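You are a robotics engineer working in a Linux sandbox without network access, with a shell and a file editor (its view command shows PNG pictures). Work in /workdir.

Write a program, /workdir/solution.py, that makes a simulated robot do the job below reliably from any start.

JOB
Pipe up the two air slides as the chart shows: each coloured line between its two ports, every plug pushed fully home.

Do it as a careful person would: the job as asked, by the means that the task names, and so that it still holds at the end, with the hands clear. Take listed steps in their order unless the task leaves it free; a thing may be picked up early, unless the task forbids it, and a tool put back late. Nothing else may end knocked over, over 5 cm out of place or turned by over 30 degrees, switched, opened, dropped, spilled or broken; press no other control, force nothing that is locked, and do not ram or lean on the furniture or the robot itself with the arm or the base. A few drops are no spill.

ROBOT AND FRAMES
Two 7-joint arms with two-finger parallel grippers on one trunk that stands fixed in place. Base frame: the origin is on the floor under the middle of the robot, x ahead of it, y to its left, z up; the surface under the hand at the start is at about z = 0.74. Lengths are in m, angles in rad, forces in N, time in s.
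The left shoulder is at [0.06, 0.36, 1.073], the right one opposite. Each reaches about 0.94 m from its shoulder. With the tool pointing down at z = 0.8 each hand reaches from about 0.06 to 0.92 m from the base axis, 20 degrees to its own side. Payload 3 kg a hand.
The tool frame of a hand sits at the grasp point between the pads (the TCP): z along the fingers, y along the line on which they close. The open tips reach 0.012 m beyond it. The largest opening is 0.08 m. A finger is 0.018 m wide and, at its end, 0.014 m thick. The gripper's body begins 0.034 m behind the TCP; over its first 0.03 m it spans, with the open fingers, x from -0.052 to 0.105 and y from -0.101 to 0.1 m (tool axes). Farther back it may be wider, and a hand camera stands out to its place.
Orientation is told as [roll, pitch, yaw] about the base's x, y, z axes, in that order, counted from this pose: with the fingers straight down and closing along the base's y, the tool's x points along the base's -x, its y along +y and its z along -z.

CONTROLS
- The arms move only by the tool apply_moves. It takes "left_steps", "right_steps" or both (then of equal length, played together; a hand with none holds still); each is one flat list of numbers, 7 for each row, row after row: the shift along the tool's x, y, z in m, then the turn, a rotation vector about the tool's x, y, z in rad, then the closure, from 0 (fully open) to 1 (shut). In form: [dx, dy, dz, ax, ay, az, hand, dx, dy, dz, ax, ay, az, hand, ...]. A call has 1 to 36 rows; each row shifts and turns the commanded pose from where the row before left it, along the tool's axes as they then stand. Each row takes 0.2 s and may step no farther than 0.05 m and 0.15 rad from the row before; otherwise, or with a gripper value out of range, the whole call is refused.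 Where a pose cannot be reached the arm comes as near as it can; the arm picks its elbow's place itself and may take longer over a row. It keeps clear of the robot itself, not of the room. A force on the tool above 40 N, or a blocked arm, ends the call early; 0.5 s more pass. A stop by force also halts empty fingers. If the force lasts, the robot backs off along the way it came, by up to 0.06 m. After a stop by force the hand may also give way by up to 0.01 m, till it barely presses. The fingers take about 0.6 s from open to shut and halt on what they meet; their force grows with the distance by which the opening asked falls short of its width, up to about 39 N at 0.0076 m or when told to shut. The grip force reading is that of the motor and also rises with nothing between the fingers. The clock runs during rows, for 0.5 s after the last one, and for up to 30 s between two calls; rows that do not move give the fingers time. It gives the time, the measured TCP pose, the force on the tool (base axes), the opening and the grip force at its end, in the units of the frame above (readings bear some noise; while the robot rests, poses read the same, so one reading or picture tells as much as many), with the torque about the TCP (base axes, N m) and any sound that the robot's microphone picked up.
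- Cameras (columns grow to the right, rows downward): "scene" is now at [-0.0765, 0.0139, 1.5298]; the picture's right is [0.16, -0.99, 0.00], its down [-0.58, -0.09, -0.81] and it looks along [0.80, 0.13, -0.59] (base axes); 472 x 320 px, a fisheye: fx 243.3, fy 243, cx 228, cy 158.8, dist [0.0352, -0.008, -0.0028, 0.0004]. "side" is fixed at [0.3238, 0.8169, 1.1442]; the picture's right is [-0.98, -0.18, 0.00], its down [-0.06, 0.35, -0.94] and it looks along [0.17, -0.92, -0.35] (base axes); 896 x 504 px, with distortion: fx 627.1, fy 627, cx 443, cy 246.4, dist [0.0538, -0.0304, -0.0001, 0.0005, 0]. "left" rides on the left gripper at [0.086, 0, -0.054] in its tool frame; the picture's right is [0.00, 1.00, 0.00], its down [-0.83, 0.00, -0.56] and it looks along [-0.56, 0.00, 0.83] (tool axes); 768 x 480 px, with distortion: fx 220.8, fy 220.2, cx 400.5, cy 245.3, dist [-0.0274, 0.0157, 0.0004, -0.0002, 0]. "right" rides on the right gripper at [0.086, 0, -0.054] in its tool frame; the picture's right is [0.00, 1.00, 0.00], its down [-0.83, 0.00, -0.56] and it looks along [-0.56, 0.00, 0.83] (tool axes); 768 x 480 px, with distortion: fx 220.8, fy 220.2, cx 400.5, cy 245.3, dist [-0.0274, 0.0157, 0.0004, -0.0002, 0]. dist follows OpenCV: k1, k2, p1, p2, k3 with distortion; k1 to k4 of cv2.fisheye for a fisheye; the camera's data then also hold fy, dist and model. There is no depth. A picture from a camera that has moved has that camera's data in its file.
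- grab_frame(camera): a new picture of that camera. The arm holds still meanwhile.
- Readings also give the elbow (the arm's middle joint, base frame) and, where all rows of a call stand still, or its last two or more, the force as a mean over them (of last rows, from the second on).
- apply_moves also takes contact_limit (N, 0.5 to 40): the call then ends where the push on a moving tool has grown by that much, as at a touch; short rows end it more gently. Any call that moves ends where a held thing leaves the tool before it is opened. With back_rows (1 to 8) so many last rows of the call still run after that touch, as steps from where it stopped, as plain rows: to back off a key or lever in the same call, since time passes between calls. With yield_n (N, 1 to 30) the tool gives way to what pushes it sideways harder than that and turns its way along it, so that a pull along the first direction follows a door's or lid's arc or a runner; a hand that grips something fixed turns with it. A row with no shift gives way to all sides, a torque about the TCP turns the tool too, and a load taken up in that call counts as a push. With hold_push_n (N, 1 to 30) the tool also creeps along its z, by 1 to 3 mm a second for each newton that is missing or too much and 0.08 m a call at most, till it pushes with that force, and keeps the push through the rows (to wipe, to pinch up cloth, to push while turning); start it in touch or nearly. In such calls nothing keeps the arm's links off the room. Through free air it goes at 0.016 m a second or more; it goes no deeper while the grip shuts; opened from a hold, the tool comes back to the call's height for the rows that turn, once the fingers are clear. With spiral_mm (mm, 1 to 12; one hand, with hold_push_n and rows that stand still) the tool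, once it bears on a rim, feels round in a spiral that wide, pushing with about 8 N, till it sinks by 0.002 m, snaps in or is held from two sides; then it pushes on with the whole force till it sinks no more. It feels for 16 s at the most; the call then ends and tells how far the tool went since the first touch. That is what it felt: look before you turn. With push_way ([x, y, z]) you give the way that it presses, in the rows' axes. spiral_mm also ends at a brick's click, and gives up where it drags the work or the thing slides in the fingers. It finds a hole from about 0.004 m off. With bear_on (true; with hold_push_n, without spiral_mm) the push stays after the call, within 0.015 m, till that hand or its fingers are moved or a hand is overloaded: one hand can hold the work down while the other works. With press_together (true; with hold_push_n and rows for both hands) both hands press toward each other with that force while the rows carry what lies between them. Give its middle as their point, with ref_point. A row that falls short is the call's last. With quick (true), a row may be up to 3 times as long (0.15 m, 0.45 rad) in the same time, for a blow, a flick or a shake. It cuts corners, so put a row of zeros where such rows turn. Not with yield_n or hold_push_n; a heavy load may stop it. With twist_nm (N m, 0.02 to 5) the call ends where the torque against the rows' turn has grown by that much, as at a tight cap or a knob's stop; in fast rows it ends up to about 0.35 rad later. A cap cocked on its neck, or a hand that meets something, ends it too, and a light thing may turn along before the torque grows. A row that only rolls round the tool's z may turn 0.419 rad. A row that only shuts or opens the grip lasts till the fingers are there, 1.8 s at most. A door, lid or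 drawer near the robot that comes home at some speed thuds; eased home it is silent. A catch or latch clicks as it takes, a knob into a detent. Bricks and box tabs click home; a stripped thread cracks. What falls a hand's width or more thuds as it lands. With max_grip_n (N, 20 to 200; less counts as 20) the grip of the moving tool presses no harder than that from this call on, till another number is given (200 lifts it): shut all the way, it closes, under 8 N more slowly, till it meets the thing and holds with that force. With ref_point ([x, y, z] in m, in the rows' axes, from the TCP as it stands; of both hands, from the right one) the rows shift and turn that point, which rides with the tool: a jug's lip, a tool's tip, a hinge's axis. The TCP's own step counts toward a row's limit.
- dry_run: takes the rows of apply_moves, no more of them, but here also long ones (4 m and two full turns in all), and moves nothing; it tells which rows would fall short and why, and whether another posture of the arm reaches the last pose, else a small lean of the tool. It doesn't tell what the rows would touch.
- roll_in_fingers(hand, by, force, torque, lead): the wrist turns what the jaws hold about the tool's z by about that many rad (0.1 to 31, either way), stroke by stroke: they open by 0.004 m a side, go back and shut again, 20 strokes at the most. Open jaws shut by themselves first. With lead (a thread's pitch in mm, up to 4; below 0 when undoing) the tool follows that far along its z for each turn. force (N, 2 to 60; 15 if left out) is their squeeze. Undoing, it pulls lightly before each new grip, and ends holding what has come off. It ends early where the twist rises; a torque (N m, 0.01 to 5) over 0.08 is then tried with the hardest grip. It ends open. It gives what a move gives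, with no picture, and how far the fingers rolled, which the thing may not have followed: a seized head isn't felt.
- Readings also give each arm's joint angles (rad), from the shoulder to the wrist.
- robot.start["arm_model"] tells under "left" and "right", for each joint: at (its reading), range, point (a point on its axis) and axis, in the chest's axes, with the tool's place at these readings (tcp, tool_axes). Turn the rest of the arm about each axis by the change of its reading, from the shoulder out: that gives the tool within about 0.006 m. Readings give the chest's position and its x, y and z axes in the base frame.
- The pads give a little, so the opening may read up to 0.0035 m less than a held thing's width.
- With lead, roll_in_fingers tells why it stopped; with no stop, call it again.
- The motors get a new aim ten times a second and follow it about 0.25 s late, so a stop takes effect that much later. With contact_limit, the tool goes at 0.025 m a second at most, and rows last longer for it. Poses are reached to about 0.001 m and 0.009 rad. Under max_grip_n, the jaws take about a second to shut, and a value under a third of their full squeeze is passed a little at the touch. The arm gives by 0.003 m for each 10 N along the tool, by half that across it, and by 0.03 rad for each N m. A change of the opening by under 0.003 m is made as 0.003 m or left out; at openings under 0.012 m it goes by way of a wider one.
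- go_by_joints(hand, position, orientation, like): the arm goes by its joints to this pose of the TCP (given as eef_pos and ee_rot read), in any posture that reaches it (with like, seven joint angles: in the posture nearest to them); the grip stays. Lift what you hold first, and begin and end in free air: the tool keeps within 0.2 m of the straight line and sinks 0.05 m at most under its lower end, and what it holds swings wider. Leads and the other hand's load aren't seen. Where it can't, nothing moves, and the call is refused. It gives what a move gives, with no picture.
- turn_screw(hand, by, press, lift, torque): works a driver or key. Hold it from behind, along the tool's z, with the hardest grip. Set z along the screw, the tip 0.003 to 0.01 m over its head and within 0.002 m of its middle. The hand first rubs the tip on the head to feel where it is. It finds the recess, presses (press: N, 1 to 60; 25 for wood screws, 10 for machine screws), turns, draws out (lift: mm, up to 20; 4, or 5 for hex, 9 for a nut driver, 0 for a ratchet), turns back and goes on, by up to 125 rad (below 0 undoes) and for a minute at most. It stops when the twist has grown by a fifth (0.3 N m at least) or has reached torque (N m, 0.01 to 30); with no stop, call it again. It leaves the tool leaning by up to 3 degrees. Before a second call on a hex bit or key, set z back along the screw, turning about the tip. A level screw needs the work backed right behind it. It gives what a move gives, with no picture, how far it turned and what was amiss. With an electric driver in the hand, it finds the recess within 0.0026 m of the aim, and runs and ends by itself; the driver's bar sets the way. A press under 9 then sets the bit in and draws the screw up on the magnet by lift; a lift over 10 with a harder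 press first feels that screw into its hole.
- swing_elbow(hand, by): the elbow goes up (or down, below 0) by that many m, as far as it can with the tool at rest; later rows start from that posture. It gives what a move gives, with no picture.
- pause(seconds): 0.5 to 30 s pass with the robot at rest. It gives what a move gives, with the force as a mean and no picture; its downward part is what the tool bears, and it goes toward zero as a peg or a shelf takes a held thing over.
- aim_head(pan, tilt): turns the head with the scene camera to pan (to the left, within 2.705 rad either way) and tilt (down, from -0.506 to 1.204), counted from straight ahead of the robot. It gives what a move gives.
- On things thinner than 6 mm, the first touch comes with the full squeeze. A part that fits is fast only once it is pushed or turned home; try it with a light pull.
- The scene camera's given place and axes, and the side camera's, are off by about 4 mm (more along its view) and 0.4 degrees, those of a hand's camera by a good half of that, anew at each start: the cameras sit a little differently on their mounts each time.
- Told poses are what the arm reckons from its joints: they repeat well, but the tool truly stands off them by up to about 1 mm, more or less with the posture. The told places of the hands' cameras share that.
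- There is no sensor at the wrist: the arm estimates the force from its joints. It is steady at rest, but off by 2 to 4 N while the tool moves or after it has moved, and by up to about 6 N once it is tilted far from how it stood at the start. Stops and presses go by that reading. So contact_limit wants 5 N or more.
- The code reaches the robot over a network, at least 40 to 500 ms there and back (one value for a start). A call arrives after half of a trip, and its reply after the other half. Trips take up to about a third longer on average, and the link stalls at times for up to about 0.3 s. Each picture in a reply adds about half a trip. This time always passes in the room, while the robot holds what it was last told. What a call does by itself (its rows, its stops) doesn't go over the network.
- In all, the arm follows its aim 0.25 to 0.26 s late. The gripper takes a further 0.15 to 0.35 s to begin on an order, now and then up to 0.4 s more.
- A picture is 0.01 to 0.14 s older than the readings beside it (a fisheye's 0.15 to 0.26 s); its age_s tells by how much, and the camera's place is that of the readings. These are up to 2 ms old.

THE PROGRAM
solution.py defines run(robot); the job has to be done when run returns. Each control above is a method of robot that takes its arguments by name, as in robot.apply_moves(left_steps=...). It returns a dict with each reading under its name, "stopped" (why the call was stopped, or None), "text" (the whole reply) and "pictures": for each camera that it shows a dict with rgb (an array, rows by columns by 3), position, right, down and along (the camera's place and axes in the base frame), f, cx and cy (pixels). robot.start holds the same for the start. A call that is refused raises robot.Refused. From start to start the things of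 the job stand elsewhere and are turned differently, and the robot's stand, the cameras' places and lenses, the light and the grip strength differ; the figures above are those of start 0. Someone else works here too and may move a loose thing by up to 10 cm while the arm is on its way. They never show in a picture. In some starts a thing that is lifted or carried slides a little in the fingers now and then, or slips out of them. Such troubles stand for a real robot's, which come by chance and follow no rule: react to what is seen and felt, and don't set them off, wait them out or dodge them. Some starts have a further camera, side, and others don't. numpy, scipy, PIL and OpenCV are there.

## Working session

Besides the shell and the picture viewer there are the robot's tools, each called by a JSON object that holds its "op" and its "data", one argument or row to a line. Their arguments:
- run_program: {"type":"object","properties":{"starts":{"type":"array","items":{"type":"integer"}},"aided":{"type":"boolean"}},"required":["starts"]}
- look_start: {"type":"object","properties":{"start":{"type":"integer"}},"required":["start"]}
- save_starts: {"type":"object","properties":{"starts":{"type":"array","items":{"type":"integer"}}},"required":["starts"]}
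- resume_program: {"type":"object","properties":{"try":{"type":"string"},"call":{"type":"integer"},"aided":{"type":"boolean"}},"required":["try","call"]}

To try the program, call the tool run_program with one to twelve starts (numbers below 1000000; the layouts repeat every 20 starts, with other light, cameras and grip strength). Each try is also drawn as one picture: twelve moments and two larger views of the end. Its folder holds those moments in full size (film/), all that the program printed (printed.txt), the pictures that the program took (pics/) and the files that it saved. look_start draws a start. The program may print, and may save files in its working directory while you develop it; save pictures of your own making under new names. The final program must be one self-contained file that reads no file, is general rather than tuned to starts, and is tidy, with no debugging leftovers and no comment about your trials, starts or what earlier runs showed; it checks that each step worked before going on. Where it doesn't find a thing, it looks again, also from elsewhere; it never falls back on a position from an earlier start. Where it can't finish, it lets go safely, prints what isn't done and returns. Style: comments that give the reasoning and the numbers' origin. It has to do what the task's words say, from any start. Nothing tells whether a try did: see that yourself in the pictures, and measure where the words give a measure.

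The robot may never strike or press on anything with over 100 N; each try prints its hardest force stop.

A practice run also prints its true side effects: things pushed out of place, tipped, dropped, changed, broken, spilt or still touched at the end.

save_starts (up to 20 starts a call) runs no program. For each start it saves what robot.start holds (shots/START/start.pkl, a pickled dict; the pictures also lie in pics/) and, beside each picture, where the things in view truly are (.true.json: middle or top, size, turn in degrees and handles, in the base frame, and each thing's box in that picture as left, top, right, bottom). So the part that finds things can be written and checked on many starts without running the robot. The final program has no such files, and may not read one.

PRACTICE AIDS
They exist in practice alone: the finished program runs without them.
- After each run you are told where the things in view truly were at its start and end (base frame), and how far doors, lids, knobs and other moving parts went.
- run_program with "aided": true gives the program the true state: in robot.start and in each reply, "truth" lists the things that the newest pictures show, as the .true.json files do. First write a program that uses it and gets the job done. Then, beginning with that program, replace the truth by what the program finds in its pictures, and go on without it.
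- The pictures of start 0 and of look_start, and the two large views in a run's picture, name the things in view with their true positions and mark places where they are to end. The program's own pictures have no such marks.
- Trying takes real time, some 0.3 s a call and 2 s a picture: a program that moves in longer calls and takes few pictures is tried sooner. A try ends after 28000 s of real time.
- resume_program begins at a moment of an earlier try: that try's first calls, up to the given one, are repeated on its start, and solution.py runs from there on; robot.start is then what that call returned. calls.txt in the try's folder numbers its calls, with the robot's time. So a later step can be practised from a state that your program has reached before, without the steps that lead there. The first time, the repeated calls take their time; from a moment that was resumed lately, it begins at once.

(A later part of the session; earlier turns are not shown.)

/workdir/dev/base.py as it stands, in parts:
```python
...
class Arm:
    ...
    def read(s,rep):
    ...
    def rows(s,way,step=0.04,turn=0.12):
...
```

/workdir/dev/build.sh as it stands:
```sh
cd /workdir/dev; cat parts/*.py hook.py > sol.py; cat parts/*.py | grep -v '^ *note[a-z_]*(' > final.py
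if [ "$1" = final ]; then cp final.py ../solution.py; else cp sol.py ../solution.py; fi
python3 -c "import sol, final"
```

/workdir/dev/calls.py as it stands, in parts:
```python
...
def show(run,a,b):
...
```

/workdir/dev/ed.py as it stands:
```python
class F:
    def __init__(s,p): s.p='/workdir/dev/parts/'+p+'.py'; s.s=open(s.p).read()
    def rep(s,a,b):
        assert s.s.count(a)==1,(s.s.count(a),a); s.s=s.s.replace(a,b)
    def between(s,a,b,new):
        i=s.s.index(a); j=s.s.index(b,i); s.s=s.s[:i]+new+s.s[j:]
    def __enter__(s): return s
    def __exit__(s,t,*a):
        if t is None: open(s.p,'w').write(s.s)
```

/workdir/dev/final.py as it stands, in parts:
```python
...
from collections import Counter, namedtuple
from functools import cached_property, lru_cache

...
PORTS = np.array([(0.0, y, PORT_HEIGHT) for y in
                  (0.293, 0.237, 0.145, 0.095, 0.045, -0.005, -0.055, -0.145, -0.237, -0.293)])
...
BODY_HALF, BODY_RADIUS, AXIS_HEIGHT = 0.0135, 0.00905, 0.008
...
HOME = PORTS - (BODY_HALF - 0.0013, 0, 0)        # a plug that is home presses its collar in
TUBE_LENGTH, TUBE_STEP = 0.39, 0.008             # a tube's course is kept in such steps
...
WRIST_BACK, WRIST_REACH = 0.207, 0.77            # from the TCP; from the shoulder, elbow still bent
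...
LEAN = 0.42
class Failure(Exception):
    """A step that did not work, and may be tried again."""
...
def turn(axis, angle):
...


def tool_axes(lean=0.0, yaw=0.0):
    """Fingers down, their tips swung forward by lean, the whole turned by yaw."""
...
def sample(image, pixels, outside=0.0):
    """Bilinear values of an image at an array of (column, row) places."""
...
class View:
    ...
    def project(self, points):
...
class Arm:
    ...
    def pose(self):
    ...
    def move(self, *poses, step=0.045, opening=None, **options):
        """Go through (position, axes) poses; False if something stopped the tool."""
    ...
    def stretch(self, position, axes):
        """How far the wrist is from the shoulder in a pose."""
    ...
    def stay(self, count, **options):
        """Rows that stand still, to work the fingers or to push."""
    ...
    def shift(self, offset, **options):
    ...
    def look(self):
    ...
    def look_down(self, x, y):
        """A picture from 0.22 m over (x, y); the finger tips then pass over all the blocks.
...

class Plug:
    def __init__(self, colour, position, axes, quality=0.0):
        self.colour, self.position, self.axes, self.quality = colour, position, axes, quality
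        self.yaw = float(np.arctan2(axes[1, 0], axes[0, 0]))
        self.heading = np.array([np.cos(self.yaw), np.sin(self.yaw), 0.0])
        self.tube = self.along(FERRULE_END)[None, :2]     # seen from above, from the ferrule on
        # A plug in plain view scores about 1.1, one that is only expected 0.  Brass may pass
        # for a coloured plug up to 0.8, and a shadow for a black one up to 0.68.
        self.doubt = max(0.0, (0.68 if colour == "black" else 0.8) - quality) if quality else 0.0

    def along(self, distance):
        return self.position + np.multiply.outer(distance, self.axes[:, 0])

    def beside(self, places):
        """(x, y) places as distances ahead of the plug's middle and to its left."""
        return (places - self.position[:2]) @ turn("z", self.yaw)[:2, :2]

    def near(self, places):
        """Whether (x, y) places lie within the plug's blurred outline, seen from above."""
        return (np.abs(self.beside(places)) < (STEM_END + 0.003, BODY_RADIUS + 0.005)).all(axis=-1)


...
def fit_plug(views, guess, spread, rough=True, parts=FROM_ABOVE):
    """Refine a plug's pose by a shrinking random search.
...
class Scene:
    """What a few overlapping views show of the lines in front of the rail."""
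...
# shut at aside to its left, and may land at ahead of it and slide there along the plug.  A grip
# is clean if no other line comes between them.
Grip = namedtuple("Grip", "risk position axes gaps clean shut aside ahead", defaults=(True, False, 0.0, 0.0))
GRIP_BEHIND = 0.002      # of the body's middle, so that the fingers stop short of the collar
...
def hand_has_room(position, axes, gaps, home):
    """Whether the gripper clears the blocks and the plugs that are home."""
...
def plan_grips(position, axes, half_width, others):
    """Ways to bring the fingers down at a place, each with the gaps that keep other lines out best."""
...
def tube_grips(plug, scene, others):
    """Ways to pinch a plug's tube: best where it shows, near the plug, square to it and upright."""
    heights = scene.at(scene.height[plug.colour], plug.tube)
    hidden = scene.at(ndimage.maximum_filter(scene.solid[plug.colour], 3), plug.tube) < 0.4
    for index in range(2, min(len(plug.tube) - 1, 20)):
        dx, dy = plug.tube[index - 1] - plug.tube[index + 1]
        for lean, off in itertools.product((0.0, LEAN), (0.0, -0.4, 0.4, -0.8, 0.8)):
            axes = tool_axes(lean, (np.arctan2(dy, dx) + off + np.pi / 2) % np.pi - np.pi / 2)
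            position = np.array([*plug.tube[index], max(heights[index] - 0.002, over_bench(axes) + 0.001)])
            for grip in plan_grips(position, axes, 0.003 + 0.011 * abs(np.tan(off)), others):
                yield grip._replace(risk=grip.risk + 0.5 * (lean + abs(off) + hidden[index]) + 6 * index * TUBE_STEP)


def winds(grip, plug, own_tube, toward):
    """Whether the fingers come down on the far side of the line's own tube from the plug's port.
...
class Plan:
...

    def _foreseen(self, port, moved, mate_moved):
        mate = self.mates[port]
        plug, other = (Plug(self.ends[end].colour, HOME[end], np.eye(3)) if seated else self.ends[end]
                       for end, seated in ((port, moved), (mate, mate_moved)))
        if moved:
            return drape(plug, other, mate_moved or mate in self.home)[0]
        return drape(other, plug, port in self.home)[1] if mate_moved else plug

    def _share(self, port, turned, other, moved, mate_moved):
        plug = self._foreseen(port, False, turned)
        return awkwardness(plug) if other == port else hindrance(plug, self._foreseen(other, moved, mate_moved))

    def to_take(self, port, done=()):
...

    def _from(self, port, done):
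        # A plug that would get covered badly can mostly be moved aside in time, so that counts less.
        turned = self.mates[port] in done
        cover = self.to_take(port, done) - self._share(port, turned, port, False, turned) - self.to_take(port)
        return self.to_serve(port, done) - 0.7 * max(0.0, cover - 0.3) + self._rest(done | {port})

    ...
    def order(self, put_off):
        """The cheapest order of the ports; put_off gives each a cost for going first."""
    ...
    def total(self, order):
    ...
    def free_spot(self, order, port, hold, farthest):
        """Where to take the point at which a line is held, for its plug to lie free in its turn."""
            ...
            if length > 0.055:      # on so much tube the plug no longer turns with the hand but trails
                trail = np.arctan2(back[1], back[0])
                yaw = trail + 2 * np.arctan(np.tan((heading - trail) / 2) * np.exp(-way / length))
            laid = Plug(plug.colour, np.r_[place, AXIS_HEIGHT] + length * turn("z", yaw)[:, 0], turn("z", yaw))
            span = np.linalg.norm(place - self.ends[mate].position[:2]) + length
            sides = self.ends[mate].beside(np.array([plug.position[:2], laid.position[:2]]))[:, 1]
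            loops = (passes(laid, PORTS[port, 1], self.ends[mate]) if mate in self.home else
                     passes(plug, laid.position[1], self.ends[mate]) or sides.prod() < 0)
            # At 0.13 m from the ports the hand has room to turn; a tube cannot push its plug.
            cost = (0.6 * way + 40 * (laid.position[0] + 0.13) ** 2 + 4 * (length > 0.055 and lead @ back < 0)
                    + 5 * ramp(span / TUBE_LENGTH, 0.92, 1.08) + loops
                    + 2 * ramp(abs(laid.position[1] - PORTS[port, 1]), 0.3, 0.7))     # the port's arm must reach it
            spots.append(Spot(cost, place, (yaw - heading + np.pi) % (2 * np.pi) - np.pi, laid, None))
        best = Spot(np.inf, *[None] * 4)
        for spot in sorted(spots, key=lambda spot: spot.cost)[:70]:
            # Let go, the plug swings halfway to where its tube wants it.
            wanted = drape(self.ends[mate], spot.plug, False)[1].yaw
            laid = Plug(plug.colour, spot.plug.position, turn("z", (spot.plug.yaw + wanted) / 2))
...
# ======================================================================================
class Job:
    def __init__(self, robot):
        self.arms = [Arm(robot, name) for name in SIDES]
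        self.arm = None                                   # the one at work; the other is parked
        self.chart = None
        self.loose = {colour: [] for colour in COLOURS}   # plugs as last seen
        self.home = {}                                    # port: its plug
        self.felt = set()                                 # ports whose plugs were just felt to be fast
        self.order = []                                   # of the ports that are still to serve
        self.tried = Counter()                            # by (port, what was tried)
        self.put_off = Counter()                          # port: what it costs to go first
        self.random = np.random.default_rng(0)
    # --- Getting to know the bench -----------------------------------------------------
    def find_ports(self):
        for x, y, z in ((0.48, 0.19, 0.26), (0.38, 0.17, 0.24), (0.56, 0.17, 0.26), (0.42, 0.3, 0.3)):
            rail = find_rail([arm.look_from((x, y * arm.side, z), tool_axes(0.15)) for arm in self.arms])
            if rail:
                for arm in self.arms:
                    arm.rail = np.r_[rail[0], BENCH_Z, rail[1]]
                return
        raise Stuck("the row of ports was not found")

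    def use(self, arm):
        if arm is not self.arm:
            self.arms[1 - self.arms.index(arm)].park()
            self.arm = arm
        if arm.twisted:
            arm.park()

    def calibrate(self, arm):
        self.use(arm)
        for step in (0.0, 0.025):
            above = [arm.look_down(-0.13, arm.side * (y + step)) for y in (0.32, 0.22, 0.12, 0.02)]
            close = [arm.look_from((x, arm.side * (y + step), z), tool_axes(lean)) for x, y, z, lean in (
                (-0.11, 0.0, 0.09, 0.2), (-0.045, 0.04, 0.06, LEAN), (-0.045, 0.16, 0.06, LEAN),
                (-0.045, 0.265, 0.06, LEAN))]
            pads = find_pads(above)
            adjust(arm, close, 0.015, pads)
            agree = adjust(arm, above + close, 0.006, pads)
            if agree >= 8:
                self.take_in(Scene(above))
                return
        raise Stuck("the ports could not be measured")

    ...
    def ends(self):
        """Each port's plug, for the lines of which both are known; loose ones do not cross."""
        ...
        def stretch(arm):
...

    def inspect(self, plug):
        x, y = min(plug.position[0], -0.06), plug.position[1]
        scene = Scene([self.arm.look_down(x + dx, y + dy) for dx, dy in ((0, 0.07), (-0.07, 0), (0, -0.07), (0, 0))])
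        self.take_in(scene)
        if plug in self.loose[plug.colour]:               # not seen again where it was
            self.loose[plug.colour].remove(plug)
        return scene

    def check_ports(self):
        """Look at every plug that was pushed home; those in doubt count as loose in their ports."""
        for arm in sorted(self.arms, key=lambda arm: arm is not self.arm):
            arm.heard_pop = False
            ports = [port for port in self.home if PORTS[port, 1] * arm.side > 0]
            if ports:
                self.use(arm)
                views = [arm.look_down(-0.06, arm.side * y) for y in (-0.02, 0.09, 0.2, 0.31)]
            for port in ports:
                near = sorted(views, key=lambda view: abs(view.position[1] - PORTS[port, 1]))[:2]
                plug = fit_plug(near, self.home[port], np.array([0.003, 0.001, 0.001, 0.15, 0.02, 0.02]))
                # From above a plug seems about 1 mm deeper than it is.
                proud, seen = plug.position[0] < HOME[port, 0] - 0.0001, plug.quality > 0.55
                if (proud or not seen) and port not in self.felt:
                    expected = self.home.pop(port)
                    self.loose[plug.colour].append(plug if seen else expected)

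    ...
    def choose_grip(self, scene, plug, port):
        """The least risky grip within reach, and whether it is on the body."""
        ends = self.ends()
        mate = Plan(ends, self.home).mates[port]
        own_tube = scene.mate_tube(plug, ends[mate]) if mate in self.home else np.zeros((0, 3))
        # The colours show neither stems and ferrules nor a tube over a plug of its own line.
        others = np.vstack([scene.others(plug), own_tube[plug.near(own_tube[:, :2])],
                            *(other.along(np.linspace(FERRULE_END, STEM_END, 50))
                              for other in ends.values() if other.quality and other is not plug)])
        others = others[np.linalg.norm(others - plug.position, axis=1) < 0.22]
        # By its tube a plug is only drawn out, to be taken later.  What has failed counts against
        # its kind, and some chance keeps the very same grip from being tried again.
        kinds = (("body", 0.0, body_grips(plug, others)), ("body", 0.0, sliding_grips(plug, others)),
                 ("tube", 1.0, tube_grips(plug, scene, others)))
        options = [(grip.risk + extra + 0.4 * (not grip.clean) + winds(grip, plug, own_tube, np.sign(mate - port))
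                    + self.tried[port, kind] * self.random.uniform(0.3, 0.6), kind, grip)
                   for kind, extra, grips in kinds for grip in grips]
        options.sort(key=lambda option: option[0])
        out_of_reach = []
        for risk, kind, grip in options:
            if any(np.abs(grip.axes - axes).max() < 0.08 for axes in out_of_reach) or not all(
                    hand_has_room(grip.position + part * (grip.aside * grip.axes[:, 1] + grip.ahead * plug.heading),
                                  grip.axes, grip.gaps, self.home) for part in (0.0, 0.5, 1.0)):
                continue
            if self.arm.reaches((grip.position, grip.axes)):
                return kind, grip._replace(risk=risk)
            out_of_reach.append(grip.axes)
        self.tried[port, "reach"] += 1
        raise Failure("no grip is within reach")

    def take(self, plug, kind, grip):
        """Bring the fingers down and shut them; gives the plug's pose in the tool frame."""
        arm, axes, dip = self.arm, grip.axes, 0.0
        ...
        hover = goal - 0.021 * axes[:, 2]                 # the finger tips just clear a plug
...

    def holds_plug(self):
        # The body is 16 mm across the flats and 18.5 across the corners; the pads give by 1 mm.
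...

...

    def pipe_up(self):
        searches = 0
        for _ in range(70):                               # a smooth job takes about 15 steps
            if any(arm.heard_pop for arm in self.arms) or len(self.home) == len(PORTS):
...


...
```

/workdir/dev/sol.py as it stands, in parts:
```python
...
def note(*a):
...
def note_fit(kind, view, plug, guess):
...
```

View /workdir/dev/a.png

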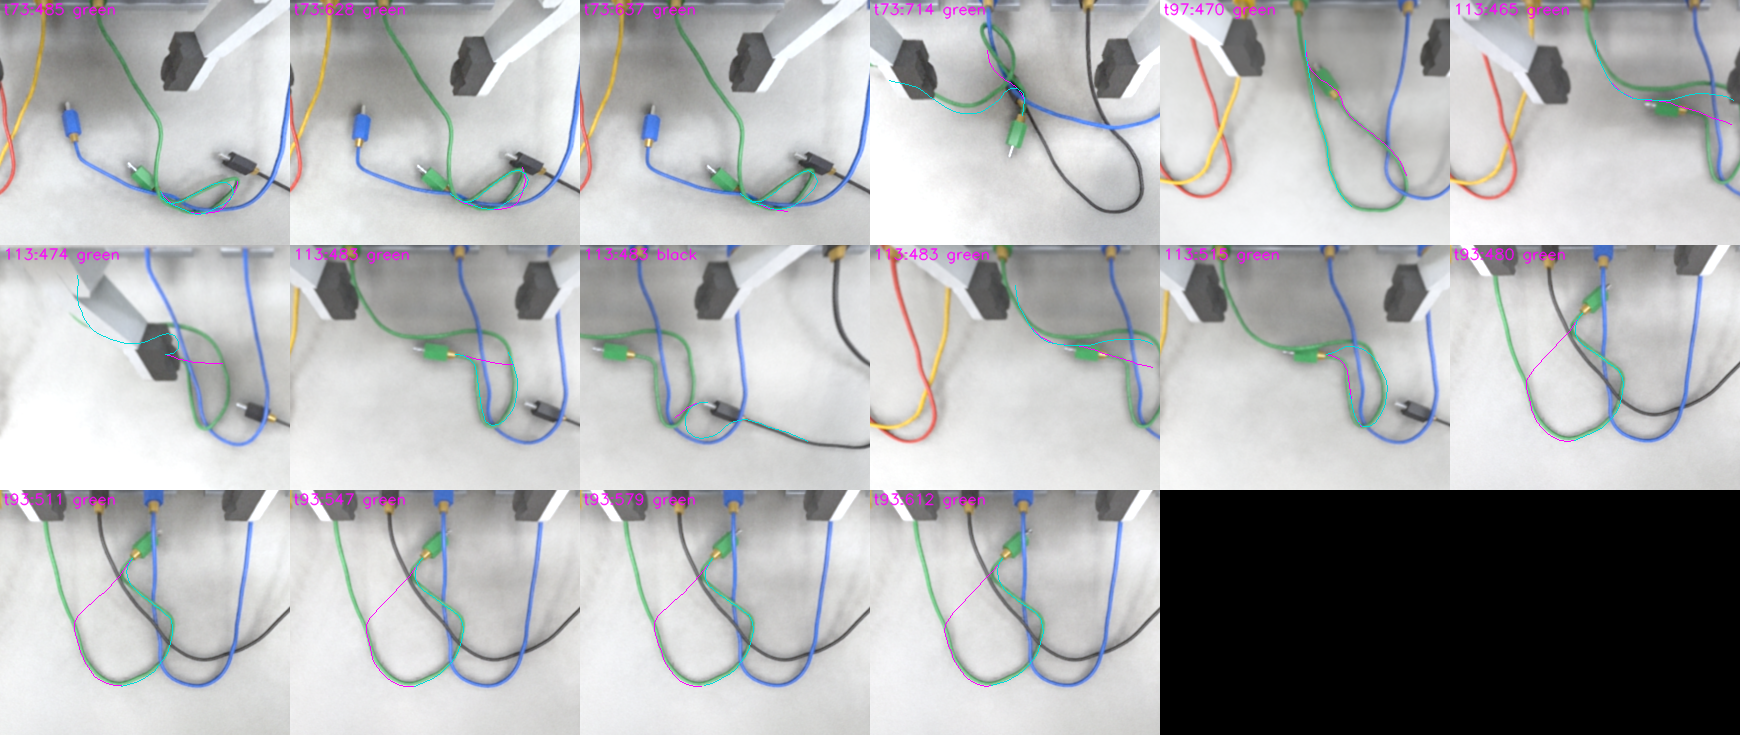

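```bash
cd /workdir/dev; python3 -m pyflakes final.py 2>&1 | head; awk 'length>112 {print FILENAME":"FNR": "length": "$0}' parts/*.py | grep -v ': *note' ; wc -l final.py; grep -n -B2 -A1 '^ *note' parts/*.py | grep -A1 -E '^\S+-[0-9]+-.*:$' | head -40
```

```text
python3.13: No module named pyflakes
parts/6_plugs.py:201: 119:             return np.linalg.norm((view.position - place)[:2]) + 1 - sample(view.unhidden, view.project(around)).mean()
parts/7_plan.py:109: 117:                 yield grip._replace(risk=grip.risk + 0.5 * (lean + abs(off) + hidden[index]) + 6 * index * TUBE_STEP)
parts/7_plan.py:189: 113:         self._foreseen, self._share, self._rest = map(lru_cache(None), (self._foreseen, self._share, self._rest))
parts/7_plan.py:243: 118:             if (self.to_take(port, order[:index]) > 0.55 and self.to_take(port, order[:1]) > self.to_take(port) + 0.15
parts/7_plan.py:269: 116:                     + 2 * ramp(abs(laid.position[1] - PORTS[port, 1]), 0.3, 0.7))     # the port's arm must reach it
parts/9_run.py:122: 117:         scene = Scene([self.arm.look_down(x + dx, y + dy) for dx, dy in ((0, 0.07), (-0.07, 0), (0, -0.07), (0, 0))])
parts/9_run.py:162: 114:         options = [(grip.risk + extra + 0.4 * (not grip.clean) + winds(grip, plug, own_tube, np.sign(mate - port))
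parts/9_run.py:169: 116:                     hand_has_room(grip.position + part * (grip.aside * grip.axes[:, 1] + grip.ahead * plug.heading),
parts/9_run.py:229: 120:         return Plug(plug.colour, (plug.position + raised - position) @ axes * (1, 0, 1), tool_axes(LEAN + dip - tilt).T)
parts/9_run.py:353: 116:         too_far = arm.stretch(HOME[port], tool_axes(LEAN)) > WRIST_REACH     # it is then laid out for the other arm
1549 final.py
parts/3_arm.py-169-        with contextlib.suppress(self.robot.Refused):
--
--
parts/7_plan.py-279-            if cost < best.cost:
parts/7_plan.py-280-                best = spot._replace(cost=cost, plug=laid, mate=other)
--
parts/9_run.py-47-            if agree >= 8:
--
--
parts/9_run.py-58-            if self.chart:
--
parts/9_run.py-83-            if scene.covers(plug.position):
parts/9_run.py-84-                plug.tube = scene.follow_tube(plug)
--
parts/9_run.py-89-        for x in (-0.13, -0.22, -0.07):
parts/9_run.py-90-            for arm in sorted(self.arms, key=lambda arm: arm is not self.arm):
parts/9_run.py:91:                note('search', x, {c: len(v) for c, v in self.loose.items()})
--
parts/9_run.py-142-                if (proud or not seen) and port not in self.felt:
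parts/9_run.py:143:                    note('FAIL check', port)
--
parts/9_run.py-172-            if self.arm.reaches((grip.position, grip.axes)):
parts/9_run.py:173:                note('PORT', port, self.arm.name, plug.colour, plug.position, round(plug.yaw, 2), 'q', round(plug.quality, 2), kind, round(risk, 2), np.array(grip.gaps), 'shut' * grip.shut, round(grip.aside, 3), 'ahead', grip.ahead, 'clean' if grip.clean else 'DIRTY', 'yaw', round(np.arctan2(-grip.axes[0, 1], grip.axes[1, 1]), 2), len(out_of_reach))
--
parts/9_run.py-195-            if there.quality < 0.35 or abs(plug.beside(there.position[:2])[1]) > 0.004:
--
--
parts/9_run.py-208-                and arm.move((goal, axes), step=0.001, contact_limit=7)):
parts/9_run.py:209:            note('touch', arm.pose()[0] - goal)
--
parts/9_run.py-215-            if not arm.shift(-grip.ahead * plug.heading, step=0.004, contact_limit=7):
parts/9_run.py:216:                note('slide stopped', arm.pose()[0] - goal, arm.force)
--
parts/9_run.py-287-            if abs((short_of_home(0)[1] @ held.axes)[2, 0]) > 0.13:
--
--
parts/9_run.py-317-        if arm.reply["stopped"]:
--
--
parts/9_run.py-363-        elif arm.opening > 0.002:
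```

```bash
cd /workdir/dev; python3 - <<'E'
from ed import F
with F('3_arm') as f:
    f.s=f.s.rstrip('\n')+'\n\n\n'
with F('4_rail') as f:
    f.s=f.s.rstrip('\n')+'\n\n\n'
with F('6_plugs') as f:
    f.rep('''            return np.linalg.norm((view.position - place)[:2]) + 1 - sample(view.unhidden, view.project(around)).mean()
''','''            hidden = 1 - sample(view.unhidden, view.project(around)).mean()
            return np.linalg.norm((view.position - place)[:2]) + hidden
''')
    f.rep('''class Plug:
''','''class Plug:
    """A plug as it was seen or is expected to lie, with its half of the tube."""

''')
with F('7_plan') as f:
    f.rep('''# is clean if no other line comes between them.
''','''# is clean if no other line comes between them.  Risks and costs are rough counts of wasted tries.
''')
    f.rep('''            for grip in plan_grips(position, axes, 0.003 + 0.011 * abs(np.tan(off)), others):
                yield grip._replace(risk=grip.risk + 0.5 * (lean + abs(off) + hidden[index]) + 6 * index * TUBE_STEP)
''','''            extra = 0.5 * (lean + abs(off) + hidden[index]) + 6 * index * TUBE_STEP
            for grip in plan_grips(position, axes, 0.003 + 0.011 * abs(np.tan(off)), others):
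                yield grip._replace(risk=grip.risk + extra)
''')
    f.rep('''        self._foreseen, self._share, self._rest = map(lru_cache(None), (self._foreseen, self._share, self._rest))
''','''        self._foreseen, self._share, self._rest = map(cache, (self._foreseen, self._share, self._rest))
''')
    f.rep('''    def _foreseen(self, port, moved, mate_moved):
''','''    def _foreseen(self, port, moved, mate_moved):
        """A port's plug as it will lie once it, its mate or both have been seated."""
''')
    f.rep('''    def _share(self, port, turned, other, moved, mate_moved):
''','''    def _share(self, port, turned, other, moved, mate_moved):
        """What one plug adds to the cost of taking another, which its mate may have turned."""
''')
    f.rep('''    def _from(self, port, done):
''','''    def _from(self, port, done):
        """The cost of all that is left, if this port comes next."""
''')
    f.rep('''            if (self.to_take(port, order[:index]) > 0.55 and self.to_take(port, order[:1]) > self.to_take(port) + 0.15
                    and self.free_spot(order, port, self.ends[port].position[:2], 0.16).cost
                    < self.total(order) - self.to_take(port) - 0.1):
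                yield port
''','''            now, soon, in_turn = (self.to_take(port, order[:count]) for count in (0, 1, index))
            if in_turn > 0.55 and soon > now + 0.15:
                spot = self.free_spot(order, port, self.ends[port].position[:2], 0.16)
                if now + spot.cost + 0.1 < self.total(order):
                    yield port
''')
    f.rep('''            # At 0.13 m from the ports the hand has room to turn; a tube cannot push its plug.
''','''            # At 0.13 m from the ports the hand has room to turn.  A tube can neither push its plug
            # nor stretch, and one arm has to reach both the spot and the port.
''')
    f.rep('''0.3, 0.7))     # the port's arm must reach it''','0.3, 0.7))')
with F('1_head') as f:
    f.rep('from functools import cached_property, lru_cache','from functools import cache, cached_property')
with F('9_run') as f:
    f.rep('''class Job:
''','''class Job:
    """What is known of the ten plugs, and the steps that bring them home."""

''')
    f.rep('''    def use(self, arm):
''','''    def use(self, arm):
        """Make an arm the one at work, in a sound posture and with the other out of its way."""
''')
    f.rep('''    def find_ports(self):
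''','''    def find_ports(self):
        """Find the row roughly, from high over the bench; until then the frame is the base's."""
''')
    f.rep('''    def calibrate(self, arm):
''','''    def calibrate(self, arm):
        """Measure the ports on an arm's side, also from where it will stand to push plugs in."""
''')
    f.rep('''    def inspect(self, plug):
        x, y = min(plug.position[0], -0.06), plug.position[1]
        scene = Scene([self.arm.look_down(x + dx, y + dy) for dx, dy in ((0, 0.07), (-0.07, 0), (0, -0.07), (0, 0))])
''','''    def inspect(self, plug):
        """Look at a plug from four places, so that the heights of the tubes round it show."""
        x, y = min(plug.position[0], -0.06), plug.position[1]
        places = (x, y + 0.07), (x - 0.07, y), (x, y - 0.07), (x, y)
        scene = Scene([self.arm.look_down(*place) for place in places])
''')
    f.rep('''        options = [(grip.risk + extra + 0.4 * (not grip.clean) + winds(grip, plug, own_tube, np.sign(mate - port))
''','''        options = [(grip.risk + extra + 0.4 * (not grip.clean)
                    + winds(grip, plug, own_tube, np.sign(mate - port))
''')
    f.rep('''            if any(np.abs(grip.axes - axes).max() < 0.08 for axes in out_of_reach) or not all(
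                    hand_has_room(grip.position + part * (grip.aside * grip.axes[:, 1] + grip.ahead * plug.heading),
                                  grip.axes, grip.gaps, self.home) for part in (0.0, 0.5, 1.0)):
''','''            way_in = grip.aside * grip.axes[:, 1] + grip.ahead * plug.heading
            if any(np.abs(grip.axes - axes).max() < 0.08 for axes in out_of_reach) or not all(
                    hand_has_room(grip.position + part * way_in, grip.axes, grip.gaps, self.home)
                    for part in (0.0, 0.5, 1.0)):
''')
    f.between('    def take(self, plug, kind, grip):','    def holds_plug(self):','''    def hover(self, grip, goal):
        """Come in over the landing place until the open finger tips just clear a plug."""
        arm, axes = self.arm, grip.axes
        over = goal - 0.021 * axes[:, 2]
        entry = over + grip.aside * axes[:, 1]
        if not (arm.move((entry - 0.075 * axes[:, 2], axes), opening=0.0 if grip.shut else sum(grip.gaps))
                and arm.move((entry - 0.02 * axes[:, 2], axes), step=0.02)
                and arm.move((entry, axes), (over, axes), step=0.005, contact_limit=10)):
            raise Failure("something is in the way over the plug")
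        if grip.shut:
            arm.stay(2, opening=sum(grip.gaps))

    def last_look(self, plug):
        """Make sure that the plug is still under the fingers; gives how far its stem dips."""
        view = self.arm.look()
        there = fit_plug([view], plug, (0.001, 0.0015, 0.001, 0.05, 0.03, 0.05))
        note_fit('hover', view, there, plug)
        if there.quality < 0.35 or abs(plug.beside(there.position[:2])[1]) > 0.004:
            raise Failure("the plug has been moved")
        dip = -np.arcsin(there.axes[2, 0])
        return dip if abs(dip) > 0.04 else 0.0            # less is the fit's own error

    def land(self, goal, axes, slide):
        """Bring the open fingers down to the bench, and slide them along it if need be."""
        arm = self.arm
        # The bench is hard, so the last millimetres go in short rows.
        if not (arm.move((goal - 0.005 * axes[:, 2], axes), step=0.004, contact_limit=7)
                and arm.move((goal, axes), step=0.001, contact_limit=7)):
            note('touch', arm.pose()[0] - goal)
            arm.shift(-0.0015 * axes[:, 2])
        if arm.pose()[0][2] > goal[2] + 0.006:
            raise Failure("the fingers met something on their way down")
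        if slide.any() and not arm.shift(slide, step=0.004, contact_limit=7):
            note('slide stopped', arm.pose()[0] - goal - slide, arm.force)
            arm.shift((0, 0, 0.002))                      # to ride over a tube that has wedged
            arm.move((goal + slide + (0, 0, 0.002), axes), step=0.004, contact_limit=7)

    def take(self, plug, kind, grip):
        """Get the fingers round a plug or its tube and shut them; gives its pose in the tool frame."""
        arm, axes = self.arm, grip.axes
        off_centre = axes[:, 1] * (grip.gaps[0] - grip.gaps[1]) / 2
        goal = grip.position + off_centre + grip.ahead * plug.heading
        self.hover(grip, goal)
        dip = self.last_look(plug) if kind == "body" and plug.quality else 0.0
        # A plug that its tube props up rests on an edge.  The hand dips with it if it has room to,
        # but rather too little: at the port it can raise a stem by leaning back, and hardly lower it.
        raised = np.array([0, 0, BODY_HALF * abs(np.sin(dip)) * (plug.position[2] == AXIS_HEIGHT)])
        tilt = np.clip(dip - np.clip(dip, 0, 0.12), -0.08, 0.3)
        tilt *= hand_has_room(goal + raised, axes @ turn("y", tilt), grip.gaps, self.home)
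        note('dip', round(dip, 2), round(tilt, 2))
        self.land(goal + raised, axes @ turn("y", tilt), -grip.ahead * plug.heading)
        if np.linalg.norm(off_centre) > 0.0012:
            arm.shift(-off_centre, contact_limit=10)
        if not arm.stay(2, opening=0.0):                  # the tips caught on the bench
            arm.shift(-0.001 * axes[:, 2])
            arm.stay(4)
        note('grip', arm.opening, arm.reply[arm.name + '_grip_force'], arm.pose()[0] - grip.position, arm.force)
        if arm.opening < 0.001:                           # even a tube reads 2 mm
            raise Failure("the fingers shut on nothing")
        # The fingers have centred the plug and turned it their way.
        position, axes = arm.pose()
        return Plug(plug.colour, (plug.position + raised - position) @ axes * (1, 0, 1),
                    tool_axes(LEAN + dip - tilt).T)

''')
    f.rep('''        too_far = arm.stretch(HOME[port], tool_axes(LEAN)) > WRIST_REACH     # it is then laid out for the other arm
''','''        # If this arm reaches only the plug, it lays it out for the other one.
        too_far = arm.stretch(HOME[port], tool_axes(LEAN)) > WRIST_REACH
''')
    f.rep('np.array([0.003, 0.001, 0.001, 0.15, 0.02, 0.02])','(0.003, 0.001, 0.001, 0.15, 0.02, 0.02)')
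    f.rep('''    def pipe_up(self):
''','''    def pipe_up(self):
        """Go on until every plug is home and has been seen or felt to be so at the end."""
''')
    f.rep('for _ in range(70):                               # a smooth job takes about 15 steps','for _ in range(8 * len(PORTS)):                   # a free plug takes one step, a buried one several')
E
sh build.sh; cat > lint.py <<'E'
import ast,sys,builtins,re
src=open('final.py').read(); t=ast.parse(src)
words=re.findall(r'[A-Za-z_]\w*',src)
for n in ast.walk(t):
    if isinstance(n,ast.FunctionDef):
        st={x.id for x in ast.walk(n) if isinstance(x,ast.Name) and isinstance(x.ctx,ast.Store)}|{a.arg for a in n.args.args}
        ld={x.id for x in ast.walk(n) if isinstance(x,ast.Name) and isinstance(x.ctx,ast.Load)}
        if st-ld-{'_','self'}: print('unused local',n.name,st-ld-{'_','self'})
used={x.id for x in ast.walk(t) if isinstance(x,ast.Name) and isinstance(x.ctx,ast.Load)}|{x.attr for x in ast.walk(t) if isinstance(x,ast.Attribute) and isinstance(x.ctx,ast.Load)}
defs={x.id for x in ast.walk(t) if isinstance(x,ast.Name) and isinstance(x.ctx,ast.Store)}|{x.name for x in ast.walk(t) if isinstance(x,(ast.FunctionDef,ast.ClassDef))}|{a.asname or a.name for x in ast.walk(t) if isinstance(x,(ast.Import,ast.ImportFrom)) for a in x.names}|{x.attr for x in ast.walk(t) if isinstance(x,ast.Attribute) and isinstance(x.ctx,ast.Store)}
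print('unused',defs-used)
args={a.arg for a in ast.walk(t) if isinstance(a,ast.arg)}|{h.name for h in ast.walk(t) if isinstance(h,ast.ExceptHandler)}
print('undefined',{x.id for x in ast.walk(t) if isinstance(x,ast.Name) and isinstance(x.ctx,ast.Load)}-defs-args-set(dir(builtins)))
print('long',[i for i,l in enumerate(src.splitlines(),1) if len(l)>112], 'lines',src.count('\n'))
E
python3 lint.py; grep -n -B3 '^# =====' final.py | grep -v '^--' | awk 'NR%1==0' | head -60
```

```text
unused {'_', '__init__', 'run'}
undefined set()
long [] lines 1583
86-    return values.reshape(-1, *image.shape[2:])[:count].reshape(pixels.shape[:-1] + image.shape[2:])
87-
88-
89:# ======================================================================================
90-# Pictures
91:# ======================================================================================
180-        return {name: (image * self.unhidden).astype(np.float32) for name, image in maps.items()}
181-
182-
183:# ======================================================================================
184-# Arms
185:# ======================================================================================
367-            raise Stuck(f"the {self.name} arm cannot get out of the way")
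368-
369-
370:# ======================================================================================
371-# The ports
372:# ======================================================================================
479-    return int((np.linalg.norm(errors, axis=1) < 4).sum())
480-
481-
482:# ======================================================================================
483-# The chart
484:# ======================================================================================
542-    return readings[0] if len(readings) == 1 else None
543-
544-
545:# ======================================================================================
546-# Plugs and tubes
547:# ======================================================================================
851-        return np.vstack(points)
852-
853-
854:# ======================================================================================
855-# How to take a plug
856:# ======================================================================================
971-    return bool(((np.abs(x) < FINGER_HALF_WIDTH) & (beyond > -BODY_RADIUS) & (np.abs(y) < 0.06)).any())
972-
973-
974:# ======================================================================================
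975-# Which plug next
976:# ======================================================================================
1137-        return best
1138-
1139-
1140:# ======================================================================================
1141-# The job
1142:# ======================================================================================
```

```bash
cd /workdir/dev; sh build.sh; python3 t14.py 013_start93 480 9 | cut -c1-200; python3 t14.py 013_start106 575 4 | cut -c1-200; rm -rf parts_014; cp -r parts parts_014
```

```text
[0] PORT 9 right green [-0.0492 -0.048   0.008 ] -0.75 q 1.06 tube 1.49 [0.011 0.011] shut 0.035 ahead 0.0 clean yaw -0.17 0
0.24641942977905273
[0] plan 9:3.7
[0] spot 9 [-0.0788 -0.0251] 0.037 [-0.1988 -0.0051] 0.66 0.32 was 3.73
[0] PORT 4 right green [-0.0717  0.0334  0.008 ] 1.2 q 1.29 tube 1.82 [0.0223 0.0223] shut 0.01 ahead 0.0 clean yaw 0.54 0
0.25533366203308105
[0] plan 4:1.9
[0] spot 4 [-0.0842 -0.0028] 0.038 [-0.1242 -0.1028] -1.24 0.78 was 1.92
```

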